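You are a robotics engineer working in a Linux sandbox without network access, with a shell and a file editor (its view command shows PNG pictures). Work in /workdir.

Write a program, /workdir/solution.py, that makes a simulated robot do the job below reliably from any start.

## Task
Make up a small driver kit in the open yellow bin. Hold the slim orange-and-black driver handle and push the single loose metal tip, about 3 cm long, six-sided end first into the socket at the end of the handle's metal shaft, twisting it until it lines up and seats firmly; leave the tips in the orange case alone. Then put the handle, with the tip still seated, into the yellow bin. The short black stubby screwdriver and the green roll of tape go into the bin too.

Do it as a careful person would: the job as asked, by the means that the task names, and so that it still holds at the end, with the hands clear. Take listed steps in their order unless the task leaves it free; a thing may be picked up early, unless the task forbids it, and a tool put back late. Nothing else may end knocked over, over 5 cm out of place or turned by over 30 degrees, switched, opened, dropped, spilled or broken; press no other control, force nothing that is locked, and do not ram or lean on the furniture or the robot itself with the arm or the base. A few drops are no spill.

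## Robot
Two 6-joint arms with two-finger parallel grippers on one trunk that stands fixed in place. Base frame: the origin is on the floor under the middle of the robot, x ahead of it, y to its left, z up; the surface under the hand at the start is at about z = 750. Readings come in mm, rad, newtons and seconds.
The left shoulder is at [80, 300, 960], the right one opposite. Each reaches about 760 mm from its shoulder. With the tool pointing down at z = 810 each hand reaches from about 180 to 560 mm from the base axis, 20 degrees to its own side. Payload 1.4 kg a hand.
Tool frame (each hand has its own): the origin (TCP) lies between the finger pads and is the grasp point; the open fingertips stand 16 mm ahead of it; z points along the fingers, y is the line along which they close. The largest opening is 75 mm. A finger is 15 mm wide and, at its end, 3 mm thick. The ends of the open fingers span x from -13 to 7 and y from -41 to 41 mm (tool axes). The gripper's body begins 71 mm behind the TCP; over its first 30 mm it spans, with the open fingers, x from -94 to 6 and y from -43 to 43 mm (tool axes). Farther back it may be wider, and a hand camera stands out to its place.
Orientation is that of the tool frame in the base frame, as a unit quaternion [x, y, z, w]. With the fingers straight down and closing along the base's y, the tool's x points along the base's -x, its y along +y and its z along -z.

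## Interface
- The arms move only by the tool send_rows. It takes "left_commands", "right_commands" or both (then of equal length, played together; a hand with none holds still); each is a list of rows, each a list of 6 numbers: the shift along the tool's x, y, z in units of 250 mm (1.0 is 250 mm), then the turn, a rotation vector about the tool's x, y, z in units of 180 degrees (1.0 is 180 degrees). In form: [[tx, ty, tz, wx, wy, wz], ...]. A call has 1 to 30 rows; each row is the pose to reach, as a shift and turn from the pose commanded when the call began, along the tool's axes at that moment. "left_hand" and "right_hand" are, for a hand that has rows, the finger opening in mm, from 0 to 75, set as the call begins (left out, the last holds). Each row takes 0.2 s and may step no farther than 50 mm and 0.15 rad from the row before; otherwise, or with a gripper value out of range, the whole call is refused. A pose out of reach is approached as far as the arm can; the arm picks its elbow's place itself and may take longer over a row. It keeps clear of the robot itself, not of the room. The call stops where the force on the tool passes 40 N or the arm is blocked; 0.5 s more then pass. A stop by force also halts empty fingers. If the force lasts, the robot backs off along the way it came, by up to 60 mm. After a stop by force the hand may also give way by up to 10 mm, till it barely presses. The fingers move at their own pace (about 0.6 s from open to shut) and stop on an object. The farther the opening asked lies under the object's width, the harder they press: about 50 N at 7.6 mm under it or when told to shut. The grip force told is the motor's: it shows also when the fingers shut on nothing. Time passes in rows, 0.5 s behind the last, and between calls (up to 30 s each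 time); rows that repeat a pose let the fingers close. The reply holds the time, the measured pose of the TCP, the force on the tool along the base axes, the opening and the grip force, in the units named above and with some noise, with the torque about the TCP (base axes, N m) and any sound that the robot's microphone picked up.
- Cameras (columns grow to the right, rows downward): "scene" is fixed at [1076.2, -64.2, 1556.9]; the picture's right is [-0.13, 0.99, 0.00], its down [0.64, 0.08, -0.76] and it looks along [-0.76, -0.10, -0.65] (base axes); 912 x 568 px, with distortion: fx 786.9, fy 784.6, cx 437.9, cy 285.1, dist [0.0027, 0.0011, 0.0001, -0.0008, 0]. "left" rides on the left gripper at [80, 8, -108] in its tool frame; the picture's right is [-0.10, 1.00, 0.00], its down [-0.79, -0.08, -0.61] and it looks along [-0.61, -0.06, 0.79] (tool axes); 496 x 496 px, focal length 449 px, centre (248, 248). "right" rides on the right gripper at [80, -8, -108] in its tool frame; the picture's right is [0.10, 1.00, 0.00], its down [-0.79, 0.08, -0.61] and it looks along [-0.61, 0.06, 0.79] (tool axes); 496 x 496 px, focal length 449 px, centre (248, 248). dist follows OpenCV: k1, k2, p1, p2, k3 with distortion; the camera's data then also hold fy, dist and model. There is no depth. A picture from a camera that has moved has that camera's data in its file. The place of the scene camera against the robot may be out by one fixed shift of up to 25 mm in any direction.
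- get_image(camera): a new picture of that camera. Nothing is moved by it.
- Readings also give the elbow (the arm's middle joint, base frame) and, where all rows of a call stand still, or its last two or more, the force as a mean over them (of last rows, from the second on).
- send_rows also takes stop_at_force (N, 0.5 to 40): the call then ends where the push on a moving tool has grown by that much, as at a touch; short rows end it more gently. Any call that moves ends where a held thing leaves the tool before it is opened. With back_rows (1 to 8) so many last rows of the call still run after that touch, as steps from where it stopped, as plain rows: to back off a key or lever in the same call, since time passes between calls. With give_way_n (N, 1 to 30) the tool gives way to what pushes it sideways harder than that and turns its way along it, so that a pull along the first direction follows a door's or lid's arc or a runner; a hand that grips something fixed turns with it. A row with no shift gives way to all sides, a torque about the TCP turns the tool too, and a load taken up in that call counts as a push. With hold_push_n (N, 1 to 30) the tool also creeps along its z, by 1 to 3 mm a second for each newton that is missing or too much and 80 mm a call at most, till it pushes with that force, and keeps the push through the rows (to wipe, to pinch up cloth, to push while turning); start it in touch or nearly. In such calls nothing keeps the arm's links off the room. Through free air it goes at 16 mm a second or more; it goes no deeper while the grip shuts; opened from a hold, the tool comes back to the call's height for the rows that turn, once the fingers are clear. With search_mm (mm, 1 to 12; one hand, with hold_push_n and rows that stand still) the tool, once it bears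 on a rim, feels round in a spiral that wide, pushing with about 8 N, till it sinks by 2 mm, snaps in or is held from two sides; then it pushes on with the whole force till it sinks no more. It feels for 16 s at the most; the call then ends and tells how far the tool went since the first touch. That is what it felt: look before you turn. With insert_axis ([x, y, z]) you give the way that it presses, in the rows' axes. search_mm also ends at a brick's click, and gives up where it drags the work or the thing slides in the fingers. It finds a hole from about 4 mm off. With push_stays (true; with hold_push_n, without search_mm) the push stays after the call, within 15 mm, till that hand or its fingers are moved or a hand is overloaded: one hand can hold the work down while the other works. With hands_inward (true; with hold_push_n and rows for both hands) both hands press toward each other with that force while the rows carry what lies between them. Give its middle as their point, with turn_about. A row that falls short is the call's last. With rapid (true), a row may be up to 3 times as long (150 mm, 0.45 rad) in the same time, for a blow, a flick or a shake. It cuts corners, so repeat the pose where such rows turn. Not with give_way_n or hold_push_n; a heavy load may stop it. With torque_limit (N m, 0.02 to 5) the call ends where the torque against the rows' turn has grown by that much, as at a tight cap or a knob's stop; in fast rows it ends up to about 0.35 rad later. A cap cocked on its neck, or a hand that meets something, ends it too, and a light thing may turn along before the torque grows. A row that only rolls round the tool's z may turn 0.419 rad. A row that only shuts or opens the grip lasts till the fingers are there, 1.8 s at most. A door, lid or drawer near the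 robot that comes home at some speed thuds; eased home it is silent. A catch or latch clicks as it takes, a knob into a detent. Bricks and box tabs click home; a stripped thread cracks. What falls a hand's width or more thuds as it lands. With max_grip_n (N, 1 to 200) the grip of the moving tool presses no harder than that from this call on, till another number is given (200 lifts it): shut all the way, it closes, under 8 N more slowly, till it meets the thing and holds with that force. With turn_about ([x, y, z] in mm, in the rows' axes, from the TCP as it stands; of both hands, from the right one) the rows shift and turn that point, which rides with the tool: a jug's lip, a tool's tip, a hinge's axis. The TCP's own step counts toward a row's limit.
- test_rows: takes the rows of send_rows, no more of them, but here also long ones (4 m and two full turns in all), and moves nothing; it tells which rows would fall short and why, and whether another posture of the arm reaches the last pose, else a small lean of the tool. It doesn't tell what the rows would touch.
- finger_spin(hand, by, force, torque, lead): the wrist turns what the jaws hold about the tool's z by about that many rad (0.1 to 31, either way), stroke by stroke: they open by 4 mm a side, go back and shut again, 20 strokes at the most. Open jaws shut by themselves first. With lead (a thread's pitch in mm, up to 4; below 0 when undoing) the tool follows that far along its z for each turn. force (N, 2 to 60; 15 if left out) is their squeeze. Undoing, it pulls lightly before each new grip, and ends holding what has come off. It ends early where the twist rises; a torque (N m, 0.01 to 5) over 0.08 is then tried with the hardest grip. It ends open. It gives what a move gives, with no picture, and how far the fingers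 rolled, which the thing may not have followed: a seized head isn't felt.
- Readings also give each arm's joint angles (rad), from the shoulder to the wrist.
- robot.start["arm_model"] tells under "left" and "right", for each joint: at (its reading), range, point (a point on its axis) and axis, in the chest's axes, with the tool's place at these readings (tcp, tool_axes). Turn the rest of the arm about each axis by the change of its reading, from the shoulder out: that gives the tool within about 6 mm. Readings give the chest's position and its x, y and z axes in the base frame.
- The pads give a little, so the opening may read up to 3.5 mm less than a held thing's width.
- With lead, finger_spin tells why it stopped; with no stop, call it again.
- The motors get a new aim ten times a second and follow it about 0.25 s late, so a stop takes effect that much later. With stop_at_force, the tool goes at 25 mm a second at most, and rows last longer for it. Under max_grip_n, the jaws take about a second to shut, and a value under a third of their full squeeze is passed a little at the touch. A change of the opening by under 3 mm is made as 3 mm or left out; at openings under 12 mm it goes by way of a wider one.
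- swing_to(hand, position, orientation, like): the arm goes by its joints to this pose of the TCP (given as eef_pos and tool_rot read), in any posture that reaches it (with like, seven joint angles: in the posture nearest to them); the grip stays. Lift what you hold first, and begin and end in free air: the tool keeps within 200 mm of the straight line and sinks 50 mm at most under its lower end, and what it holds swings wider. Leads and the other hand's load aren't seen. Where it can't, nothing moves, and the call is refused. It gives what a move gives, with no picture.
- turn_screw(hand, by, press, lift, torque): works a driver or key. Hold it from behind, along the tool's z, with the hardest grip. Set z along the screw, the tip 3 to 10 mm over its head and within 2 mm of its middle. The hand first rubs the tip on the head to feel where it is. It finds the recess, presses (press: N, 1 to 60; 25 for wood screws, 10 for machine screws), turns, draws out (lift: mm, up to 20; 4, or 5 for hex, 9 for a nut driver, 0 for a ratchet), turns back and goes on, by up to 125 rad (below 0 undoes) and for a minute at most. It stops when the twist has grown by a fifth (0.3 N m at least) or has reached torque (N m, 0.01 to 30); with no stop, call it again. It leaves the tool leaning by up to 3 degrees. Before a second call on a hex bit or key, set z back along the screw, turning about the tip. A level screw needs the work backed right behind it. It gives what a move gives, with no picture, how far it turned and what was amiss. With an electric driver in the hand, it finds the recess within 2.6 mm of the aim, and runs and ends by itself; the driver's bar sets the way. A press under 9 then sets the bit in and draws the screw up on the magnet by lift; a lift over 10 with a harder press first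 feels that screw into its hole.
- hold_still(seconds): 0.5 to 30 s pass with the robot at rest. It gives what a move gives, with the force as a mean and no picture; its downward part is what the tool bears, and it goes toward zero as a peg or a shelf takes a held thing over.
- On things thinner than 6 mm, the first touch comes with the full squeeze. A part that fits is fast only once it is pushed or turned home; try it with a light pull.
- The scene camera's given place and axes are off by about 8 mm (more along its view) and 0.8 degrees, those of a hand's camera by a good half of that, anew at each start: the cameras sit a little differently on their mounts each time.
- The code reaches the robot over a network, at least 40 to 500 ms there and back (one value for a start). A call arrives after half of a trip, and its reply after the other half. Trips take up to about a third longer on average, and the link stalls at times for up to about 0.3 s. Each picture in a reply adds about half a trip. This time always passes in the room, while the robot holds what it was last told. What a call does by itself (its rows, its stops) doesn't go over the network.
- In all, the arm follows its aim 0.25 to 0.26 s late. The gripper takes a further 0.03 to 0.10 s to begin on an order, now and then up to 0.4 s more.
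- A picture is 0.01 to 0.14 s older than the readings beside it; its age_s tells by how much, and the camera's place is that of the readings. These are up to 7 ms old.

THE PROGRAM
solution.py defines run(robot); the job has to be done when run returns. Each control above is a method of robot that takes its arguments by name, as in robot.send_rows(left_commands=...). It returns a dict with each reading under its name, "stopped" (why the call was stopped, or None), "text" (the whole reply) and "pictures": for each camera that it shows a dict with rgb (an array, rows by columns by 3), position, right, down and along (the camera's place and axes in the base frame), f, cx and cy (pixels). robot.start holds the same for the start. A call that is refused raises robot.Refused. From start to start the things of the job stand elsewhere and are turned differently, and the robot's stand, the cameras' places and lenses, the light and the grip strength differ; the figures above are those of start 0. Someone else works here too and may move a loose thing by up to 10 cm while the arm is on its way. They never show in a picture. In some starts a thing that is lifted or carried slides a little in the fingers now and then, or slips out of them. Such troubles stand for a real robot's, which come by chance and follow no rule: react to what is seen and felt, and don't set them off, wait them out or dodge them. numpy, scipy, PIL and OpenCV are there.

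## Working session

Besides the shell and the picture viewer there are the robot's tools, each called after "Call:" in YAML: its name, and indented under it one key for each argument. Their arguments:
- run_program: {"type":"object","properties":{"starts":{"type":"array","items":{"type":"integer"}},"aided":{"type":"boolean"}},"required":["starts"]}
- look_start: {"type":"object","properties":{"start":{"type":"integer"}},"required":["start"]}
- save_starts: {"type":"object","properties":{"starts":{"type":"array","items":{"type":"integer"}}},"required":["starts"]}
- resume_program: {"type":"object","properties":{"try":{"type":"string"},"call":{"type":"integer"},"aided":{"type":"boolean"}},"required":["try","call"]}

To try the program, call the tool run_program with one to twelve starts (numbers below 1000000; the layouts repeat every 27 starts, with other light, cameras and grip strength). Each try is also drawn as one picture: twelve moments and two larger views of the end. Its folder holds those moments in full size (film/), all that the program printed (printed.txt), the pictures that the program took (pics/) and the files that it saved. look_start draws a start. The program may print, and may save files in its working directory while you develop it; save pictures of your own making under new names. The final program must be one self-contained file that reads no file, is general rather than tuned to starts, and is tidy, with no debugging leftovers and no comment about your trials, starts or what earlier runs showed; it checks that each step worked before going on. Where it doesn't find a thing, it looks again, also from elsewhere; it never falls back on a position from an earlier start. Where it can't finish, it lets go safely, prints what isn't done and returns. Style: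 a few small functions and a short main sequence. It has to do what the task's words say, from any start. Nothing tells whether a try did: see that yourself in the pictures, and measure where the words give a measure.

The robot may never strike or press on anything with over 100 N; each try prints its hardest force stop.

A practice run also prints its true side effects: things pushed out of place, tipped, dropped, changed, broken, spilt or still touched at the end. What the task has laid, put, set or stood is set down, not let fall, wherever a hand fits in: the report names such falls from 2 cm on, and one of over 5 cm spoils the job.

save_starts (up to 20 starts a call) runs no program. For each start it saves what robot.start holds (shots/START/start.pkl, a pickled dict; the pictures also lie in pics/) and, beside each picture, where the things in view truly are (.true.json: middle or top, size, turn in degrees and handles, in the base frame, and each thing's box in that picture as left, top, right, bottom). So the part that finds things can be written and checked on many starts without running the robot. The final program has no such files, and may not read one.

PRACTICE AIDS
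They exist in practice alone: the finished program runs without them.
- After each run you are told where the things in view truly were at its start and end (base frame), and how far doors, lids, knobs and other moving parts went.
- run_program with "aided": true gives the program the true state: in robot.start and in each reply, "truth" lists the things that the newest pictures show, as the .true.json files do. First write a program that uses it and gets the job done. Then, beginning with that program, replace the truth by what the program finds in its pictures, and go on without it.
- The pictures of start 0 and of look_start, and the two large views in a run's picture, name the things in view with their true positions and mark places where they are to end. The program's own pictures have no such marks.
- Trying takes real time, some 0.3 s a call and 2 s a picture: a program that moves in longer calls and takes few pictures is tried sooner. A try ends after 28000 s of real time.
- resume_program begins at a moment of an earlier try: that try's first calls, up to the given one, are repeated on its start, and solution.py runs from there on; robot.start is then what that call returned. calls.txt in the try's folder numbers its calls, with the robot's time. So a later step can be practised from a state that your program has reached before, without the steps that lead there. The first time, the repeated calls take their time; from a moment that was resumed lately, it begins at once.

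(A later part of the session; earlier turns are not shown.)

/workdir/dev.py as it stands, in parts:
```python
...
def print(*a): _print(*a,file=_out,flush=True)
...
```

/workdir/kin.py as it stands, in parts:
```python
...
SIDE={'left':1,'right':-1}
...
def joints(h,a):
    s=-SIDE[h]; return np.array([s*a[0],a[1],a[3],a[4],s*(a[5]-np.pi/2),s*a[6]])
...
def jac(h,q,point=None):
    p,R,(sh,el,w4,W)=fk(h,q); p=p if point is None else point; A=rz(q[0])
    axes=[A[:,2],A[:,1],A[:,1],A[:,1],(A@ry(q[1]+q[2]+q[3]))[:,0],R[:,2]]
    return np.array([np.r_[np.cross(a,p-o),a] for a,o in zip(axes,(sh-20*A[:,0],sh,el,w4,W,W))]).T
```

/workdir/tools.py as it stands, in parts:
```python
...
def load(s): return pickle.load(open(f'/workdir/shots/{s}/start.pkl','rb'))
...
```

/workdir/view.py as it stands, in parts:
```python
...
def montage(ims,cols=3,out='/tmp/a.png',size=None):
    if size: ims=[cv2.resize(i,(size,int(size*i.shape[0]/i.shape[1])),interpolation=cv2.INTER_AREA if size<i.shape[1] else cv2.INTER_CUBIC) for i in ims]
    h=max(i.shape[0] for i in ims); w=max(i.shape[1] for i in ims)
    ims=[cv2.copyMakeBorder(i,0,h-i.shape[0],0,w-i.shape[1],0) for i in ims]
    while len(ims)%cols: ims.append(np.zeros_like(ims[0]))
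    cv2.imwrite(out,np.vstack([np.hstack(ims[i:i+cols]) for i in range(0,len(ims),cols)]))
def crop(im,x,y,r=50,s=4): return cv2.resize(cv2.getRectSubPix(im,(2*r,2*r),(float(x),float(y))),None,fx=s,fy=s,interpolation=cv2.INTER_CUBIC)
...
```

View /tmp/a.png

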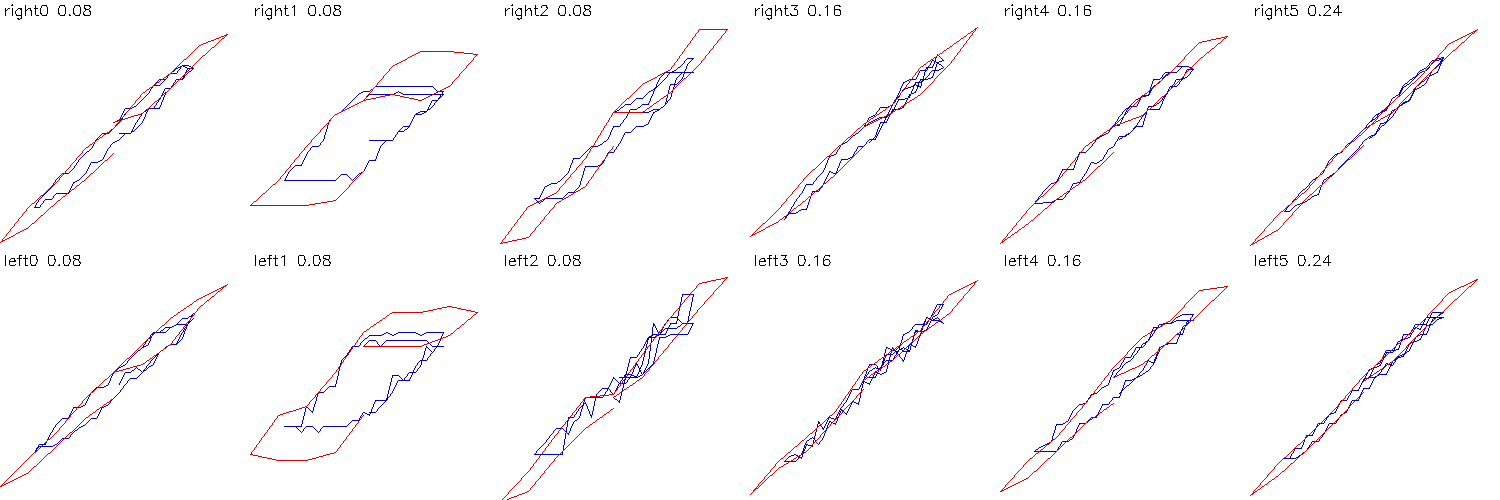

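```bash
cd /workdir; cat > /tmp/t.py <<E
import sys; sys.path.insert(0,'/workdir')
from kin import *; import pickle
np.set_printoptions(precision=3)
L=pickle.load(open('runs/011_start0/log.pkl','rb'))
s0=L[-6][2]
for i in (-6,-4,-2):
    s=L[i][2]
    for h in SIDE:
        q=joints(h,s[h+'_joint angles']); F=np.array(s.get(h+'_mean force',s[h+'_contact_force']))
        print(h,'dq',q-joints(h,s0[h+'_joint angles']),'tau',jac(h,q).T@np.r_[F/1000,s[h+'_moment']],F,s[h+'_moment'])
print(L[-2][2]['text'][-900:])
E
python3 /tmp/t.py
```

```text
left dq [0. 0. 0. 0. 0. 0.] tau [-0.265 -0.027  0.574  0.522  0.078 -0.081] [-2.2  0.7  0.8] [0.06, 0.02, 0.01]
right dq [0. 0. 0. 0. 0. 0.] tau [ 0.309  0.347 -0.007  0.075 -0.162  0.088] [-0.1  1.2 -0.9] [-0.01, 0.06, -0.08]
left dq [ 0.     0.    -0.002 -0.037  0.003  0.   ] tau [-0.547  0.18   0.596  0.388  0.024 -0.014] [-2.2  -0.06  0.01] [0.1, -0.07, 0.0]
right dq [-0.056 -0.007  0.021 -0.023 -0.102 -0.037] tau [ 1.58   0.812 -0.691 -0.024 -0.798  0.041] [ 0.28  5.65 -2.69] [-0.05, 0.1, -0.01]
left dq [-0.004  0.    -0.028 -0.159  0.024  0.002] tau [-0.996  0.104 -0.671 -0.594  0.129 -0.051] [ 1.85 -3.96 -0.93] [0.03, -0.01, 0.06]
right dq [-0.245 -0.022  0.047 -0.049 -0.419 -0.159] tau [ 4.436  0.79   0.039  0.14  -1.636  0.059] [-5.27  7.22 -2.27] [0.13, 0.02, 0.07]
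f_pos: [445.3, 46.8, 863.9]
left_tool_rot: [0.296, 0.865, -0.386, 0.123]
left_contact_force: [2.6, -4.4, -0.7]
left_mean force: [1.85, -3.96, -0.93]
left_moment: [0.03, -0.01, 0.06]
left_finger_gap: 17.6
left_finger_force: 50.3
left_joint angles: [0.339, 0.705, 0.0, 1.496, 0.611, 0.791, -0.185]
left_elbow: [240.1, 237.0, 1161.0]
right_eef_pos: [395.0, 69.9, 853.3]
right_tool_rot: [0.834, -0.244, 0.097, -0.485]
right_contact_force: [-6.2, 6.4, -1.8]
right_mean force: [-5.27, 7.22, -2.27]
right_moment: [0.13, 0.02, 0.07]
right_finger_gap: 3.1
right_finger_force: 50.2
right_joint angles: [0.855, 0.51, 0.0, 2.286, -0.677, 1.372, -1.604]
right_elbow: [158.0, -188.1, 1190.0]
right joints allow a turn about the tool's z of: [3.665, -0.349]
the right tool went since the first touch: [1.3, -0.8, 0.3]
chest position: [0.1, 0.0, 959.9]
chest axes: [[1.0, 0.0, 0.0], [0.0, 1.0, 0.0], [0.0, 0.0, 1.0]]
```

```bash
cd /workdir; ls; wc -l *.py; cat kin.py; cat dev.py
```

```text
dev.py
exp.py
exp_ins.py
exp_pick.py
fine.py
kin.py
pics
runs
shots
solution.py
start0
tools.py
view.py
vis.py
   27 dev.py
   13 exp.py
   26 exp_ins.py
   37 exp_pick.py
  124 fine.py
   37 kin.py
  232 solution.py
    7 tools.py
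   14 view.py
   35 vis.py
  552 total
import numpy as np
from scipy.spatial.transform import Rotation as Rot
np.set_printoptions(precision=2, suppress=True, linewidth=200)
SIDE={'left':1,'right':-1}
UPPER,FORE,FORE_BEND,WRIST=264.0,252.2,0.240,74.2
TCP_OFF=np.array([43.95,0,166.08])
LOW=np.array([-2.58,-1.536,0.035,-1.536,-1.536,-2.059]); HIGH=np.array([2.58,2.059,3.054,1.536,1.536,2.059])
def rx(a): c,s=np.cos(a),np.sin(a); return np.array([[1,0,0],[0,c,-s],[0,s,c]])
def ry(a): c,s=np.cos(a),np.sin(a); return np.array([[c,0,s],[0,1,0],[-s,0,c]])
def rz(a): c,s=np.cos(a),np.sin(a); return np.array([[c,-s,0],[s,c,0],[0,0,1]])
def unit(v): v=np.asarray(v,float); return v/np.linalg.norm(v)
def fk(h,q):
    A=rz(q[0]); t=q[1]+q[2]+q[3]
    sh=np.array([60,300*SIDE[h],960.])+20*A[:,0]
    el=sh+UPPER*(A@ry(q[1]))[:,2]; w4=el+FORE*(A@ry(q[1]+q[2]-FORE_BEND))[:,2]
    L=A@ry(t); W=w4+WRIST*L[:,2]; R=L@rx(q[4])@rz(q[5])
    return W+R@TCP_OFF,R,(sh,el,w4,W)
def ik(h,p,R):
    W=p-R@TCP_OFF-np.array([60,300*SIDE[h],960.])
    q0=np.arctan2(W[1],W[0]); M=rz(-q0)@R
    q4=-np.arcsin(np.clip(M[1,2],-1,1)); t=np.arctan2(M[0,2],M[2,2])%(2*np.pi); q5=np.arctan2(M[1,0],M[1,1])
    r=np.hypot(W[0],W[1])-20-WRIST*np.sin(t); z=W[2]-WRIST*np.cos(t)
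    c=(r*r+z*z-UPPER**2-FORE**2)/(2*UPPER*FORE)
    if abs(c)>1: return None
    b=np.arccos(c); q1=np.arctan2(r,z)-np.arctan2(FORE*np.sin(b),UPPER+FORE*c); q2=b+FORE_BEND
    return np.array([q0,q1,q2,t-q1-q2,q4,q5])
def margin(q):
    if q is None: return -1
    return min((q-LOW).min(),(HIGH-q).min(),q[2]-FORE_BEND-0.15)
def joints(h,a):
    s=-SIDE[h]; return np.array([s*a[0],a[1],a[3],a[4],s*(a[5]-np.pi/2),s*a[6]])
def down(yaw,pitch=0,roll=0):
    return rz(np.radians(yaw))@rx(np.pi)@ry(np.radians(pitch))@rx(np.radians(roll))
def jac(h,q,point=None):
    p,R,(sh,el,w4,W)=fk(h,q); p=p if point is None else point; A=rz(q[0])
    axes=[A[:,2],A[:,1],A[:,1],A[:,1],(A@ry(q[1]+q[2]+q[3]))[:,0],R[:,2]]
    return np.array([np.r_[np.cross(a,p-o),a] for a,o in zip(axes,(sh-20*A[:,0],sh,el,w4,W,W))]).T
import time, pickle, cv2
class B:
    def __init__(s,r): s.r=r; s.s=r.start; s.log=[]; s.v=True
    def pose(s,h): return np.array(s.s[h+'_eef_pos']), Rot.from_quat(s.s[h+'_tool_rot']).as_matrix()
    def rows(s,h,rows,gap=None,**k):
        r0=np.array(rows[0],float); n=int(np.ceil(max(np.linalg.norm(r0[:3])/45,np.linalg.norm(r0[3:])/.14,1e-9)))
        rows=[r0*(i+1)/n for i in range(n-1)]+list(rows)
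        a={h+'_commands':[[float(v) for v in np.r_[r[:3]/250,r[3:]/np.pi]] for r in np.array(rows,float)]}
        if gap is not None: a[h+'_hand']=gap
        s.s=s.r.send_rows(**a,**k); return s.s
    def go(s,h,p,R,gap=None,step=40,**k):
        p0,R0=s.pose(h); p=np.array(p,float); d=R0.T@(p-p0); w=Rot.from_matrix(R0.T@R).as_rotvec()
        n=int(max(1,np.ceil(np.linalg.norm(d)/step),np.ceil(np.linalg.norm(w)/.13)))
        s.rows(h,[np.r_[d,w]*(i+1)/n for i in range(n)],gap,**k); p1,R1=s.pose(h)
        if s.v: print(h,'t',s.s['t'],'err',p1-p,np.degrees(Rot.from_matrix(R1@R.T).as_rotvec()),s.s['stopped'],s.s[h+'_contact_force'],s.s[h+'_finger_gap'])
    def shift(s,h,d,gap=None,**k):
        p,R=s.pose(h); s.go(h,p+d,R,gap,**k)
    def pic(s,c):
        r=s.r.get_image(camera=c); s.log.append((c,dict(r),dict(s.s))); return r['pictures'][c]
    def save(s): pickle.dump(s.log,open('log.pkl','wb'))
_out=open('out.txt','w')
_print=print
def print(*a): _print(*a,file=_out,flush=True)
def rel(p0,R0,p,R): return np.r_[R0.T@(p-p0),Rot.from_matrix(R0.T@R).as_rotvec()]
def both(b,rr,rl,**k):
    f=lambda rows:[[float(v) for v in np.r_[r[:3]/250,r[3:]/np.pi]] for r in np.array(rows,float)]
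    b.s=b.r.send_rows(right_commands=f(rr),left_commands=f(rl),**k)
```

```bash
cd /workdir; cat vis.py; cat fine.py
```

```text
import cv2
F_HAND=449.4
def mount(h):
    s=SIDE[h]; a=unit([-.6095,-.06*s,.7905]); r=unit(np.cross(a,[0,0,1.]))
    r=r*np.sign(r[1]); return np.array([79.5,8.0*s,-108.0]),np.c_[r,np.cross(a,r),a]
def tips(gray):
    g=cv2.GaussianBlur(gray.astype(np.float32),(0,0),.8); out=[]
    for x0,x1 in ((50,200),(296,446)):
        w=g[120:290,x0:x1]; lo,hi=np.percentile(w[-25:],15),np.percentile(w[:60],50)
        n,lab=cv2.connectedComponents((w<(lo+hi)/2).astype(np.uint8))
        ids=np.bincount(lab[-1],minlength=2); ids[0]=0
        ys,xs=np.nonzero(lab==ids.argmax())
        if not len(ys): return None
        top=ys.min(); out.append([x0+xs[ys<=top+3].mean(),120+top-.5])
    return np.array(out)
def calib(h,gray):
    t=tips(gray); p,R=mount(h); rays=np.c_[(t-247.5)/F_HAND,[1,1]]@R.T; rays/=rays[:,2:]
    depth=78/(rays[1,1]-rays[0,1]); return np.array([6,0,16])-rays.mean(0)*depth,R
def on_plane(cam,pose,uv,z):
    p,R=pose; c=p+R@cam[0]; rays=np.c_[(np.atleast_2d(uv)-247.5)/F_HAND,np.ones(len(np.atleast_2d(uv)))]@(R@cam[1]).T
    return c+rays*((z-c[2])/rays[:,2:])
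def proj(cam,X):
    u=(np.atleast_2d(X)-cam[0])@cam[1]; return u[:,:2]/u[:,2:]*F_HAND+247.5
def warm(rgb):
    f=cv2.GaussianBlur(rgb.astype(np.float32),(0,0),.7); w=np.median(f[:200].reshape(-1,3),0); f=f/w
    return (f[...,0]-f[...,2])/(f[...,0]+f[...,2]+.1),f
def blob_near(mask,cam,pose,z,near):
    n,lab,st,ce=cv2.connectedComponentsWithStats(mask.astype(np.uint8))
    k=min([i for i in range(1,n) if st[i,4]>150],key=lambda i:np.linalg.norm(on_plane(cam,pose,ce[i],z)[0,:2]-near[:2]))
    ys,xs=np.nonzero(lab==k); return on_plane(cam,pose,np.c_[xs,ys],z)
def axis(P):
    m=P.mean(0); a=np.linalg.svd(P-m,full_matrices=False)[2][0]; s=(P-m)@a
    lo,hi=np.percentile(s,[.3,99.7]); c=m+a*(lo+hi)/2
    if lo+hi>0: a=-a
    return c,a,hi-lo
from scipy import ndimage as ndi
class View:
    def __init__(s,rgb,origin,axes,f=449.4):
        s.origin,s.axes,s.f=origin,axes,f
        im=rgb.astype(np.float32); hi=im.max(2); sat=1-im.min(2)/(hi+1)
        pale=(sat<.3)&(hi>np.percentile(hi,60))&(hi<250)
        s.im=im/(np.median(im[pale],0) if pale.sum()>200 else np.full(3,170.)).astype(np.float32)
    def pixel(s,X):
        u=(X-s.origin)@s.axes; return u[...,:2]/u[...,2:]*s.f+247.5
    def sample(s,X):
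        uv=s.pixel(X).astype(np.float32); return cv2.remap(s.im,uv,None,cv2.INTER_LINEAR,borderMode=cv2.BORDER_REPLICATE)
    def frame(s,X,d):
        n=unit(np.cross(d,X-s.origin)); return n,np.cross(d,n)
def warmth(c): return (c[...,0]-c[...,2])/(c[...,0]+c[...,2]+.1)
def hue(c): return (c[...,1]-c[...,2])/np.maximum(c[...,0]-c[...,2],.02)
def ramp(v,a,b): return np.clip((v-a)/(b-a),0,1)
def orange(c): return ramp(warmth(c),.3,.5)*ramp(hue(c),.72,.62)
def brass(c): return ramp(warmth(c),.05,.13)*ramp(warmth(c),.6,.45)*ramp(hue(c),.35,.55)
def strip(v,X,d,n,s,t): return v.sample(X+s[:,None,None]*d+t[None,:,None]*n)

def strip(v,X,d,n,s,t): return v.sample(X+s[:,None,None]*d+t[None,:,None]*n)
def find_rod(v,X,d,along,colour,span,radius,reach):
    n,_=v.frame(X,d); t=np.arange(-radius-2,radius+2.01,.25); s=np.arange(*span,.5); mid=s.mean(); best=(-1,)
    w=np.where(abs(t)<radius-.2,1.,0); w/=w.sum(); f=(abs(t)>radius+.6)*1.; w-=f/f.sum()
    for a in np.radians(np.arange(-12,12.1,2)):
        e=d*np.cos(a)+n*np.sin(a)
        for k in np.arange(-reach,reach,.3):
            sc=colour(strip(v,X+d*mid+along*k,e,n,s-mid,t)).mean(0)@w
            if sc>best[0]: best=(sc,X+d*mid+along*k-e*mid,e)
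    return best
def fit_rod(v,X,d,parts,turn=4.,shift=1.2):
    n,_=v.frame(X,d); mid=np.mean([p[:2] for p in parts]); best=(-1,); t=np.arange(-8,8.01,.05); off=np.arange(-shift,shift+.01,.025)
    for a in np.radians(np.arange(-turn,turn+.01,.25)):
        e=d*np.cos(a)+n*np.sin(a); tot=0; rr=[]
        for s0,s1,r0,r1 in parts:
            prof=strip(v,X+d*mid,e,n,np.arange(s0,s1,.25)-mid,t).mean(0)
            g=np.sqrt(np.linalg.norm(ndi.gaussian_filter1d(prof,2.5,axis=0,order=1),axis=1)); r=np.arange(r0,r1,.025)[:,None]
            sc=np.sqrt(np.interp(off+r,t,g)*np.interp(off-r,t,g)); tot=tot+sc.max(0); rr.append(r[sc.argmax(0),0])
        i=tot.argmax()
        if tot[i]>best[0]: best=(tot[i],X+d*mid+n*off[i]-e*mid,e,[r[i] for r in rr])
    return best
def colour_end(v,X,d,colour,radius,reach):
    n,_=v.frame(X,d); s=np.arange(-reach-4,reach+4,.1)
    p=colour(strip(v,X,d,n,s,np.linspace(-.4,.4,7)*radius)).mean(1)
    k=np.r_[np.ones(30),-np.ones(30)]/30; sc=np.convolve(p,k,'same')*(abs(s)<=reach); i=sc.argmax(); return sc[i],s[i]
def hex_points(tw,apothem):
    a=tw+np.pi/6+np.repeat(np.arange(6),5)*np.pi/3; k=np.tile(np.linspace(-.42,.42,5),6)
    nor=np.c_[np.cos(a),np.sin(a)]; return apothem*(nor+k[:,None]*nor[:,::-1]*[-1,1]),nor
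def find_hole(v,X,d,reach):
    n,m=v.frame(X,d); best=(-9,)
    def contrast(C,tw,ap,w):
        P,N=hex_points(tw,ap); G=lambda Q: np.log(v.sample(C[:,None]+(Q[:,:1]*m+Q[:,1:]*n)).mean(2)+.05)
        return np.sort(G(P+w*N)-G(P-w*N),axis=1)[:,:24].mean(1)
    s=np.arange(-reach,reach,.2); C=X+s[:,None]*d
    c=contrast(C,0,2.2,.9); X=C[c.argmax()]
    g=np.arange(-.7,.71,.05); C=(X+g[:,None,None]*d+g[None,:,None]*n).reshape(-1,3)
    for ap in (2.0,2.1,2.2,2.3):
        for tw in np.radians(np.arange(-30,30,1.5)):
            c=contrast(C,tw,ap,.2)
            if c.max()>best[0]: best=(c.max(),C[c.argmax()],m*np.cos(tw)+n*np.sin(tw),ap,np.degrees(tw))
    return best
def bit_corner(v,X,d,span):
    n,m=v.frame(X,d); t=np.arange(-3.5,3.51,.05)
    prof=strip(v,X,d,n,np.arange(*span,.2),t).mean(0)
    g=np.sqrt(np.linalg.norm(ndi.gaussian_filter1d(prof,2.5,axis=0,order=1),axis=1))
    tw=np.radians(np.arange(-30,30,.5)); best=(-1,)
    for r in np.arange(2.2,2.45,.02):
        w=r*np.cos(np.pi/6-abs(tw)); sc=np.interp(w,t,g)+np.interp(-w,t,g)+1.5*np.interp(r*np.sin(tw),t,g)
        if sc.max()>best[0]: a=tw[sc.argmax()]; best=(sc.max(),m*np.cos(a)+n*np.sin(a),r,np.degrees(a))
    return best
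def bare_span(v,X,d):
    n,_=v.frame(X,d); s=np.arange(-3,13,.2); c=strip(v,X,d,n,s,np.linspace(-1.2,1.2,9))
    lab,k=ndi.label(brass(c).mean(1)>.6)
    if not k: return 2.5,7
    run=s[lab==np.bincount(lab)[1:].argmax()+1]; return max(run[0]+1.2,.3),max(run[-1]-.6,4)
SHAFT=[(2,10,4.6,5.2),(15,26,3.6,4.1)]
SHANK=[(2.5,7,1.9,2.45)]
class Pair:
    def __init__(s,cam,pitch,grip,over):
        a=np.array([np.cos(pitch),0,np.sin(pitch)]); s.cam=cam
        s.S,s.ds,s.sc=a*grip+[0,0,6.5],-a,np.array([a[2],0,-a[0]])
        s.B,s.db,s.bc=np.array([over,0,14.]),np.array([-1.,0,0]),np.array([0,1.,0])
        s.shift,s.bend,s.twist=np.zeros(3),np.zeros(3),0.; s.fresh=True
    def view(s,h,rgb,pose): p,R=pose; return View(rgb,p+R@s.cam[h][0],R@s.cam[h][1])
    def own_socket(s,v,pose):
        p,R=pose; X,d=p+R@s.S,R@s.ds
        q,X,d,r=fit_rod(v,X,d,[(4,10,4.5,5.3),(18,24,3.6,4.2)],turn=3); q2,X,c,ap,tw=find_hole(v,X,d,8 if s.fresh else 1.5)
        print(' own socket',round(q,2),np.array(r),'hole',round(q2,2),ap,round(tw,1),R.T@(X-p),R.T@d)
        s.S,s.ds,s.sc=R.T@(X-p),R.T@d,R.T@c
    def own_bit(s,v,pose):
        p,R=pose; X,d=p+R@s.B,R@s.db; n,m=v.frame(X,d)
        q2,k=colour_end(v,X-2*m,d,brass,2,5 if s.fresh else 1); 
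        if s.fresh: X=X+k*d
        q,X,d,r=fit_rod(v,X,d,[(1.5,9,1.9,2.45)],turn=3)
        print(' own bit',round(q,2),np.array(r),'end',round(q2,2),round(k,1),R.T@(X-p),R.T@d)
        s.B,s.db=R.T@(X-p),R.T@d
    def state(s,right,left):
        (pR,RR),(pL,RL)=right,left
        return pR+RR@s.B,RR@s.db,pL+RL@s.S,RL@s.ds
    def update(s,imR,imL,right,left):
        vR,vL=s.view('right',imR,right),s.view('left',imL,left)
        if s.fresh: s.own_socket(vL,left)
        s.own_bit(vR,right)
        B,db,S,ds=s.state(right,left)
        X,d=S+s.shift,unit(ds+s.bend); nR,m=vR.frame(X,d)
        if s.fresh:
            q,X,d=find_rod(vR,X,d,nR,orange,(19,26),3.8,14); print(' coarse shaft',round(q,2))
        q2,k=colour_end(vR,X+d*12+m*3.8,d,orange,3.8,14 if s.fresh else 4); X=X+k*d
        q,X,d,r=fit_rod(vR,X,d,SHAFT); print(' shaft',round(q,2),np.array(r),'end',round(q2,2),round(k,1))
        s.shift,s.bend=X-S,d-ds; ray=unit(X-vR.origin); up=np.cross(nR,d)
        X0,d0=B-s.shift,unit(db+s.bend); X,d=X0,d0; nL,_=vL.frame(X,d)
        if s.fresh:
            q,X,d=find_rod(vL,X,d,ray,brass,(2,7),2.15,14); print(' coarse bit',round(q,2))
        span=bare_span(vL,X,d); q,X,d,r=fit_rod(vL,X,d,[(*span,1.9,2.45)],turn=8 if s.fresh else 5); print(' bit',round(q,2),np.array(r),np.array(span))
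        nL,_=vL.frame(X,d); s.shift-=ray*((X-X0)@nL)/(ray@nL); s.bend-=up*(d0@nL)/(up@nL)
        q,c,r,tw=bit_corner(vL,X,d,span); print(' corner',round(q,2),round(r,2),round(tw,1))
        sc=left[1]@s.sc; s.seen=np.arctan2(np.cross(c,sc)@ds,c@sc)
        s.bc=right[1].T@c; s.fresh=False
    def error(s,right,left):
        """socket in the bit's frame: gap, lateral y, z; bend y, z; twist"""
        B,db,S,ds=s.state(right,left); S=S+s.shift; ds=unit(ds+s.bend); u=-db
        y=unit(np.cross(right[1][:,2],u)); F=np.c_[u,y,np.cross(u,y)]
        c,sc=right[1]@s.bc,left[1]@s.sc; tw=np.arctan2(np.cross(c,sc)@u,c@sc); tw=(tw+np.pi/6)%(np.pi/3)-np.pi/6
        return F,B,S-B,np.cross(u,ds)+u*tw
```

```bash
cd /workdir; cat exp_pick.py; cat exp_ins.py; cat exp.py; cat view.py; ls runs
```

```text
def tr(b,name):
    for t in b.r.get_image(camera='scene')['truth']:
        if name in t['name']: return t
def cfg(P,az,el,ro,phi,ph=-20,reach=16):
    F=down(az,el,ro); RR=F; pR=P-F[:,0]*reach-RR[:,2]*14
    G=F@rx(np.radians(phi))@rz(np.pi)
    RL=G@ry(np.radians(ph)); pL=P-G[:,0]*48-RL[:,2]*7
    return (pR,RR),(pL,RL)
def run(robot):
    b=B(robot); T={t['name']:t for t in robot.start['truth']}
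    h='right'; c=np.array(T['T10 star bit']['centre'])
    b.go(h,c+[0,0,160],down(150)); b.go(h,c+[0,0,150],down(92)); b.go(h,c+[0,0,50],down(92)); b.go(h,c+[0,0,45],down(92))
    im=b.pic(h)['rgb']; cam={h:calib(h,im.mean(2))}; print(cam[h][0])
    def bit(z=752):
        w,f=warm(im); P=blob_near((w>.12),cam[h],b.pose(h),z,c); r=axis(P); print('bit',r); return r
    c,a,L=bit(); R=down(np.degrees(np.arctan2(a[1],a[0]))); g=c-a*3
    b.go(h,g+[0,0,28],R,gap=24); b.go(h,g+[0,0,26],R)
    im=b.pic(h)['rgb']; c,a,L=bit(); R=down(np.degrees(np.arctan2(a[1],a[0]))); g=c-a*3
    b.go(h,g+[0,0,2],R,step=5,stop_at_force=6); print(b.s['text'][:200]); print('z',b.pose(h)[0])
    im=b.pic(h)['rgb']; c,a,L=bit(b.pose(h)[0][2]-14); print('in tool',b.pose(h)[1].T@(c-b.pose(h)[0]))
    b.rows(h,[np.zeros(6)]*4,gap=0); print(b.s['right_finger_gap'],b.s['right_finger_force'])
    b.pic(h); b.shift(h,[0,0,30],step=10); b.pic(h); b.shift(h,[0,0,130]); print(b.s['right_finger_gap'])
    h='left'; c=np.array(T['bit handle']['centre']); R=down(180,-20)
    b.go(h,c+[-70,70,100],R); g0=b.pic(h)['rgb'].mean(2); b.go(h,c+[-10,0,100],R); b.go(h,c+[-10,0,50],R); b.go(h,c+[-10,0,45],R)
    im=b.pic(h)['rgb']; cam[h]=calib(h,np.maximum(g0,im.mean(2))); print(cam[h][0])
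    w,f=warm(im); P=blob_near(w>.3,cam[h],b.pose(h),762,c-[20,0,0]); print('orange',axis(P))
    m,a,L=axis(P); g=np.array([m[0]+14,m[1],759])
    b.go(h,g+[0,0,25],R,gap=45); b.go(h,g+[0,0,22],R); b.go(h,g+[0,0,14],R); b.rows(h,[np.zeros(6)]*8,hold_push_n=4,insert_axis=list(R.T@[0,0,-1.])); print('z',b.pose(h)[0],b.s['t'],b.s['stopped'],b.s['left_contact_force'],b.s['text'][-300:])
    b.rows(h,[np.zeros(6)]*4,gap=0); print(b.s['left_finger_gap'],b.s['left_finger_force'])
    b.pic(h); b.shift(h,[0,0,100]); b.pic(h)
    P=np.array([370,90,850.]); (pR,RR),(pL,RL)=cfg(P,-40,0,40,-80); u=RR[:,0]
    b.go('left',[450,150,900],down(160,-20)); b.go('left',pL,RL); b.go('left',pL,RL)
    b.go('right',[330,-150,930],down(180)); b.go('right',[320,-100,930],down(280,0,20))
    b.go('right',pR-u*30-RR[:,2]*80,RR); b.go('right',pR-u*30,RR); b.go('right',pR-u*20,RR)
    b.pic('right'); b.pic('left'); b.pic('scene')
    pickle.dump(cam,open('cam.pkl','wb'))
    b.save()
def setup(robot):
    b=B(robot)
    cam={'right':(np.array([75.806,-3.958,-99.985]),mount('right')[1]),'left':(np.array([79.037,5.177,-101.972]),mount('left')[1])}
    P=Pair(cam,np.radians(-20),52,17)
    def err(tag=None):
        F,Bp,o,w=P.error(b.pose('right'),b.pose('left'))
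        if tag: print(tag,round(b.s['t'],1),F.T@o,np.degrees(F.T@w),'F',F.T@b.s['right_contact_force'],F.T@b.s['left_contact_force'],b.s['right_finger_gap'],b.s['stopped'])
        return F,Bp,o,w
    def look():
        P.update(b.pic('right')['rgb'],b.pic('left')['rgb'],b.pose('right'),b.pose('left')); err('LOOK')
    def approach(gap,back=(20,20,16,12,8,4,0),turn=True,**kw):
        F,Bp,o,w=err(); p,R=b.pose('right'); Q=Rot.from_rotvec(w*turn).as_matrix(); u=Q@F[:,0]
        pt=Bp+Q@(p-Bp)+o-u*gap
        b.rows('right',[rel(p,R,pt-u*k,Q@R) for k in back],**kw); err('app')
    return b,P,err,look,approach
def run(robot):
    b,P,err,look,approach=setup(robot); h='right'
    p,R=b.pose(h); b.go(h,p+R@[9,2,0],R)
    look(); approach(7); approach(4); look(); approach(2); look()
    for i in range(8):
        approach(1,turn=i<2); F,Bp,o,w=err()
        if np.linalg.norm((F.T@o)[1:])<.25: break
    look()
    b.rows(h,[np.zeros(6)]*10,hold_push_n=5,insert_axis=[1,0,0]); err('push'); look()
    b.rows(h,[np.zeros(6)]*3,hold_push_n=12,insert_axis=[1,0,0],search_mm=2); err('search'); print(b.s['text'][:300]); look()
    b.save()
def run(robot):
    b=B(robot)
    b.shift('right',-b.pose('right')[1][:,0]*40+[0,0,20]); b.shift('left',[20,-10,20])
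    Q={h:ik(h,*b.pose(h)) for h in SIDE}; D=[]
    st=np.array([.002,.002,.002,.004,.004,.006])
    def step(path):
        rows={h:[rel(*fk(h,Q[h])[:2],*fk(h,Q[h]+d)[:2]) for d in path] for h in SIDE}
        both(b,rows['right'],rows['left'])
        for h in SIDE: Q[h]=Q[h]+path[-1]
        D.append(({h:Q[h].copy() for h in SIDE},dict(b.s)))
    for k in [1]*14+[-1]*28+[1]*28+[-1]*14: step([st*k])
    for k in [5]*4+[-5]*8+[5]*4: step([st*k*j/3 for j in (1,2,3)])
    pickle.dump(D,open('D.pkl','wb'))
import sys,cv2,glob,numpy as np
def montage(ims,cols=3,out='/tmp/a.png',size=None):
    if size: ims=[cv2.resize(i,(size,int(size*i.shape[0]/i.shape[1])),interpolation=cv2.INTER_AREA if size<i.shape[1] else cv2.INTER_CUBIC) for i in ims]
    h=max(i.shape[0] for i in ims); w=max(i.shape[1] for i in ims)
    ims=[cv2.copyMakeBorder(i,0,h-i.shape[0],0,w-i.shape[1],0) for i in ims]
    while len(ims)%cols: ims.append(np.zeros_like(ims[0]))
    cv2.imwrite(out,np.vstack([np.hstack(ims[i:i+cols]) for i in range(0,len(ims),cols)]))
def crop(im,x,y,r=50,s=4): return cv2.resize(cv2.getRectSubPix(im,(2*r,2*r),(float(x),float(y))),None,fx=s,fy=s,interpolation=cv2.INTER_CUBIC)
if __name__=='__main__':
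    f=[x for x in sorted(glob.glob(sys.argv[1]+'/pics/*.png')) if '/000_' not in x]
    if len(sys.argv)>2: f=eval('f['+sys.argv[2]+']')
    ims=[cv2.imread(x) for x in f]
    for x,i in zip(f,ims): cv2.putText(i,x.split('/')[-1][:-4],(3,15),0,.55,(0,0,255),1)
    montage(ims,cols=int(sys.argv[3]) if len(sys.argv)>3 else 3,size=int(sys.argv[4]) if len(sys.argv)>4 else 496)
003_start0
004_start0
005_start0
006_start0
007_start0
008_start0
009_start0
010_start0
011_start0
012_start0
```

```bash
cd /workdir; ls runs/007_start0 runs/007_start0/pics runs/011_start0/pics; cat runs/011_start0/out.txt | head -80; python3 view.py runs/007_start0 -3: 3 600
```

```text
runs/007_start0:
calls.txt
cam.pkl
film
film.png
log.pkl
out.txt
pics
printed.txt
solution.py

runs/007_start0/pics:
000_left.json
000_left.png
000_right.json
000_right.png
000_scene.json
000_scene.png
006_right.json
006_right.png
009_right.json
009_right.png
012_right.json
012_right.png
014_right.json
014_right.png
016_right.json
016_right.png
020_left.json
020_left.png
025_left.json
025_left.png
032_left.json
032_left.png
035_left.json
035_left.png
046_right.json
046_right.png
047_left.json
047_left.png
049_scene.json
049_scene.png

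runs/011_start0/pics:
051_scene.json
051_scene.png
053_right.json
053_right.png
054_left.json
054_left.png
058_right.json
058_right.png
059_left.json
059_left.png
062_right.json
062_right.png
063_left.json
063_left.png
075_right.json
075_right.png
076_left.json
076_left.png
078_right.json
078_right.png
079_left.json
079_left.png
082_right.json
082_right.png
083_left.json
083_left.png
right t 53.6 err [-0.43 -0.26 -2.81] [-0.38  0.34 -0.18] None [1.7, 3.4, 0.4] 3.1
 own socket 0.53 [5.18 3.87] hole 0.91 2.1 -7.5 [ 51.39  -0.5  -12.24] [-0.94  0.    0.34]
 own bit 0.33 [2.27] end 0.97 0.7 [16.3   0.18 13.99] [-1.    0.01 -0.  ]
 coarse shaft 0.98
 shaft 0.78 [4.8  3.75] end 0.98 6.2
 coarse bit 1.0
 bit 0.25 [2.07] [ 0.4 12.2]
 corner 0.77 2.34 -3.5
LOOK 53.6 [ 9.7  -2.76  2.24] [ 7.84 -8.65  0.61] F [-0.86 -3.1   2.06] [-3.85  1.9  -1.49] 3.1 None
app 58.5 [ 5.97 -2.6  -1.58] [0.49 0.02 0.52] F [-1.29 -2.16  2.26] [-2.62  0.95 -1.19] 3.1 None
app 60.7 [ 3.71 -1.06 -0.54] [ 0.08 -0.04  0.09] F [-1.15 -1.19  4.21] [-3.35  1.2  -0.89] 3.1 None
 own bit 0.43 [2.25] end 0.96 0.1 [16.3   0.22 13.99] [-1. -0. -0.]
 shaft 0.78 [5.05 4.  ] end 0.91 -0.8
 bit 0.26 [2.17] [0.3 5.4]
 corner 0.62 2.3 9.0
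LOOK 60.7 [ 2.42 -0.17  0.42] [ 2.66  4.91 -1.52] F [-1.16 -1.18  4.21] [-3.34  1.23 -0.89] 3.1 None
app 64.0 [2.88 6.57 3.54] [-0.58  0.13 -0.58] F [-0.83 -1.48  0.3 ] [-3.62  0.48 -0.76] 3.1 None
 own bit 0.42 [2.25] end 0.98 0.1 [16.3   0.22 13.99] [-1. -0. -0.]
 shaft 0.75 [5.03 3.97] end 0.97 1.5
 bit 0.26 [2.05] [0.3 6.2]
 corner 0.78 2.22 7.5
LOOK 64.0 [4.51 6.49 3.26] [ 7.45  5.14 -0.77] F [-0.83 -1.48  0.3 ] [-3.62  0.48 -0.76] 3.1 None
app 67.6 [ 0.98 -3.27 -1.2 ] [ 0.32  0.02 -0.08] F [-1.49 -0.89  2.15] [-2.8   0.59 -1.76] 3.1 None
app 69.8 [ 1.1  -3.42 -0.74] [ 0.25 -0.15 -0.16] F [-0.45 -1.37  2.94] [-2.72  0.12 -2.15] 3.1 None
app 72.0 [ 0.41 -1.78 -1.98] [ 0.62 -0.14 -0.11] F [-1.74  0.89  3.04] [-2.56  0.25 -1.58] 3.1 None
app 74.2 [ 0.81  0.5  -0.07] [ 0.49 -0.2  -0.08] F [-2.35  0.22  4.66] [-1.72  0.89 -1.08] 3.1 None
app 76.4 [ 2.58 -0.07  0.62] [ 0.62 -0.14 -0.11] F [-1.    0.02  2.94] [-2.6  -0.19 -1.27] 3.1 None
app 78.6 [0.46 0.53 0.06] [ 0.49 -0.2  -0.08] F [-1.97 -0.07  3.44] [-2.79  1.29 -1.  ] 3.1 None
app 80.8 [ 1.02 -0.07  0.87] [ 0.35 -0.18 -0.14] F [-1.4  -0.29  3.26] [-2.29  0.33 -1.72] 3.1 None
app 83.0 [ 0.55  1.87 -0.16] [ 0.25 -0.15 -0.16] F [-0.88  0.31  1.18] [-2.1  -0.21 -1.23] 3.1 None
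 own bit 0.31 [2.42] end 0.81 1.0 [16.29 -0.17 14.01] [-1.    0.05 -0.  ]
 shaft 0.71 [5.1 3.9] end 0.97 1.0
 bit 0.22 [2.05] [0.3 6.4]
 corner 0.7 2.26 5.0
LOOK 83.0 [0.97 2.45 0.72] [ 1.46 -2.34  2.21] F [-0.89  0.27  1.18] [-2.09 -0.32 -1.22] 3.1 None
push 86.9 [-1.54  2.07  0.37] [2.15 1.84 0.77] F [-2.47 -0.96  4.94] [-1.57  1.67 -1.06] 3.1 None
 own bit 0.29 [2.2] end 0.05 1.0 [16.3   0.   14.01] [-1.    0.06 -0.  ]
 shaft 0.68 [5.15 4.  ] end 0.94 0.7
 bit 0.22 [2.25] [0.3 6.4]
 corner 0.68 2.3 17.5
LOOK 86.9 [-0.58  1.99 -0.16] [-7.95  2.61  1.  ] F [-2.47 -0.97  4.94] [-1.57  1.66 -1.06] 3.1 None
search 103.8 [-5.03  0.79  1.12] [-8.65 16.42 -4.81] F [-8.45  0.38  3.34] [ 4.4   1.84 -1.97] 3.1 None
t: 103.8
left_eef_pos: [445.3, 46.8, 863.9]
left_tool_rot: [0.296, 0.865, -0.386, 0.123]
left_contact_force: [2.6, -4.4, -0.7]
left_mean force: [1.85, -3.96, -0.93]
left_moment: [0.03, -0.01, 0.06]
left_finger_gap: 17.6
left_finger_force: 50.3
left_joint angles: [0.339, 0.705, 0.0, 1.496, 0.611, 0.7
 own bit 0.26 [2.3] end 0.0 1.0 [16.3   0.13 14.01] [-1.    0.01 -0.  ]
 shaft 0.46 [4.6  3.65] end 0.55 4.0
 bit 0.16 [2.45] [ 0.3 12.2]
 corner 0.48 2.44 24.5
LOOK 103.8 [-2.06  1.23  1.87] [-6.35 10.79 -5.91] F [-8.42  0.75  3.34] [ 4.47  1.65 -1.97] 3.1 None
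```

View /tmp/a.png

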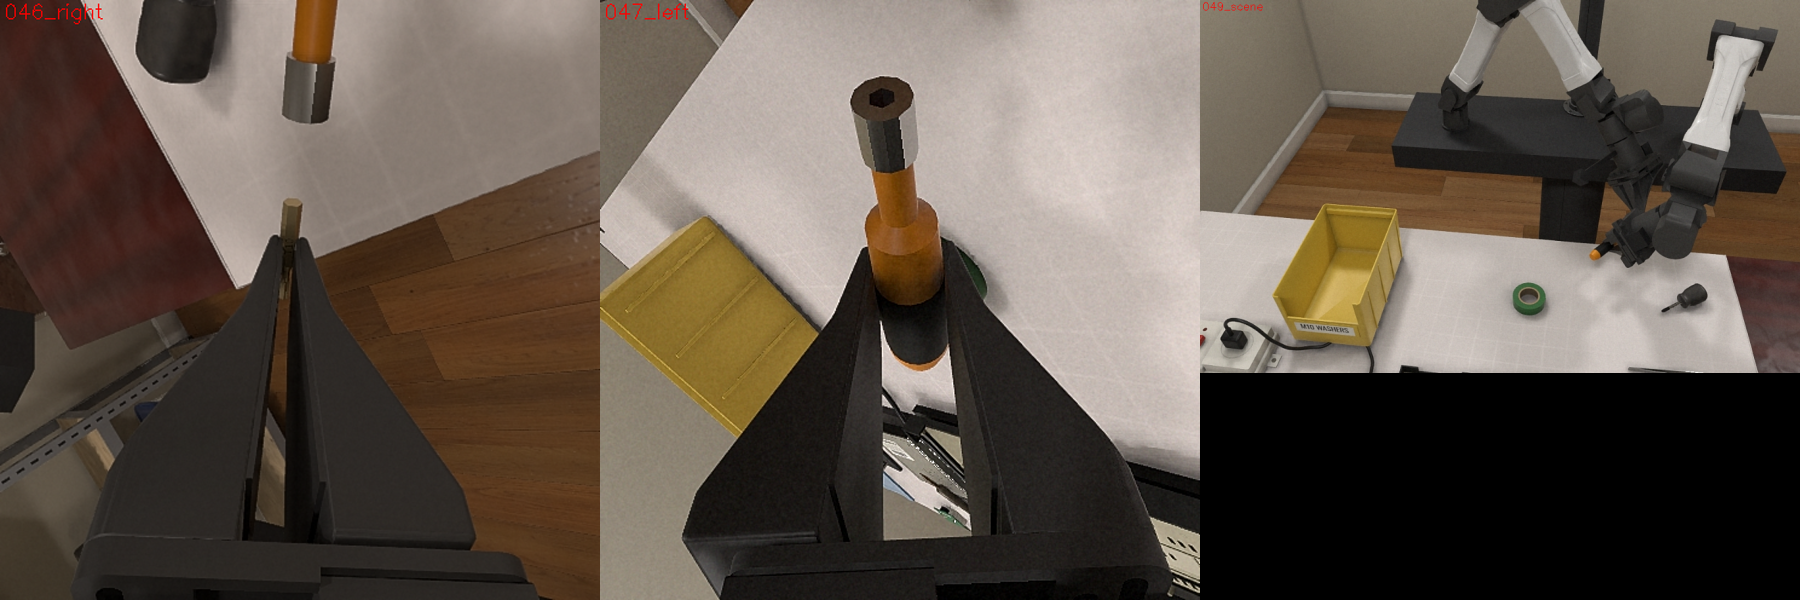

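View /workdir/start0/pics/000_scene.png

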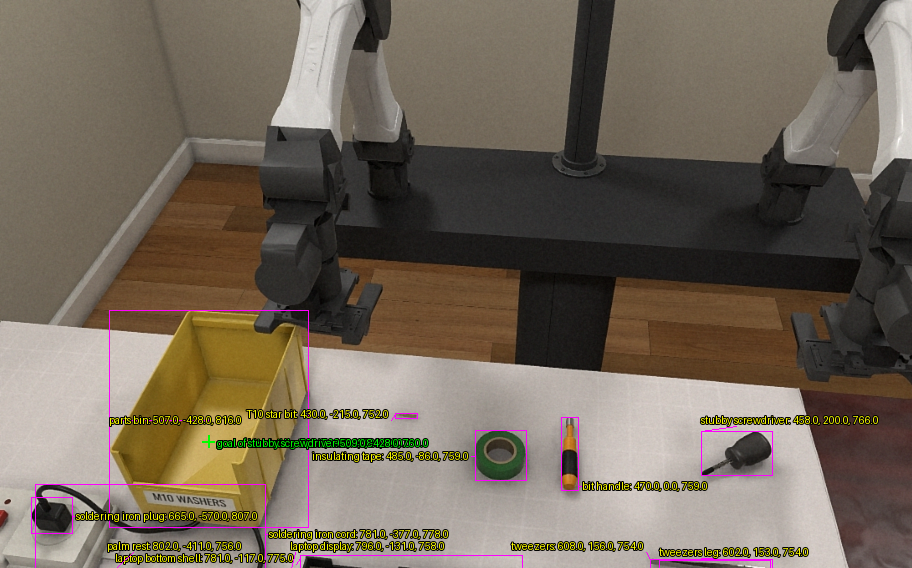

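```bash
cd /workdir; cat > /tmp/m.py <<'E'
import sys; sys.path.insert(0,'/workdir')
from view import *
d='runs/011_start0/pics/'
ims=[]
for n in ['053_right','058_right','075_right']: ims.append(crop(cv2.imread(d+n+'.png'),245,150,70,4))
for n in ['054_left','059_left','076_left']: ims.append(crop(cv2.imread(d+n+'.png'),235,70,70,4))
montage(ims,3)
E
python3 /tmp/m.py; sed -n 1,60p runs/011_start0/calls.txt | cut -c1-200 | tail -25
```

```text
36 50.0 s send_rows
37 51.2 s send_rows
38 51.5 s get_image
39 52.0 s get_image
40 52.4 s get_image
41 53.6 s send_rows
42 53.9 s get_image
43 54.3 s get_image
44 58.5 s send_rows
45 60.7 s send_rows
46 61.0 s get_image
47 61.5 s get_image
48 64.0 s send_rows
49 64.3 s get_image
50 64.8 s get_image
51 67.6 s send_rows
52 69.8 s send_rows
53 72.0 s send_rows
54 74.2 s send_rows
55 76.4 s send_rows
56 78.6 s send_rows
57 80.8 s send_rows
58 83.0 s send_rows
59 83.3 s get_image
60 83.8 s get_image
```

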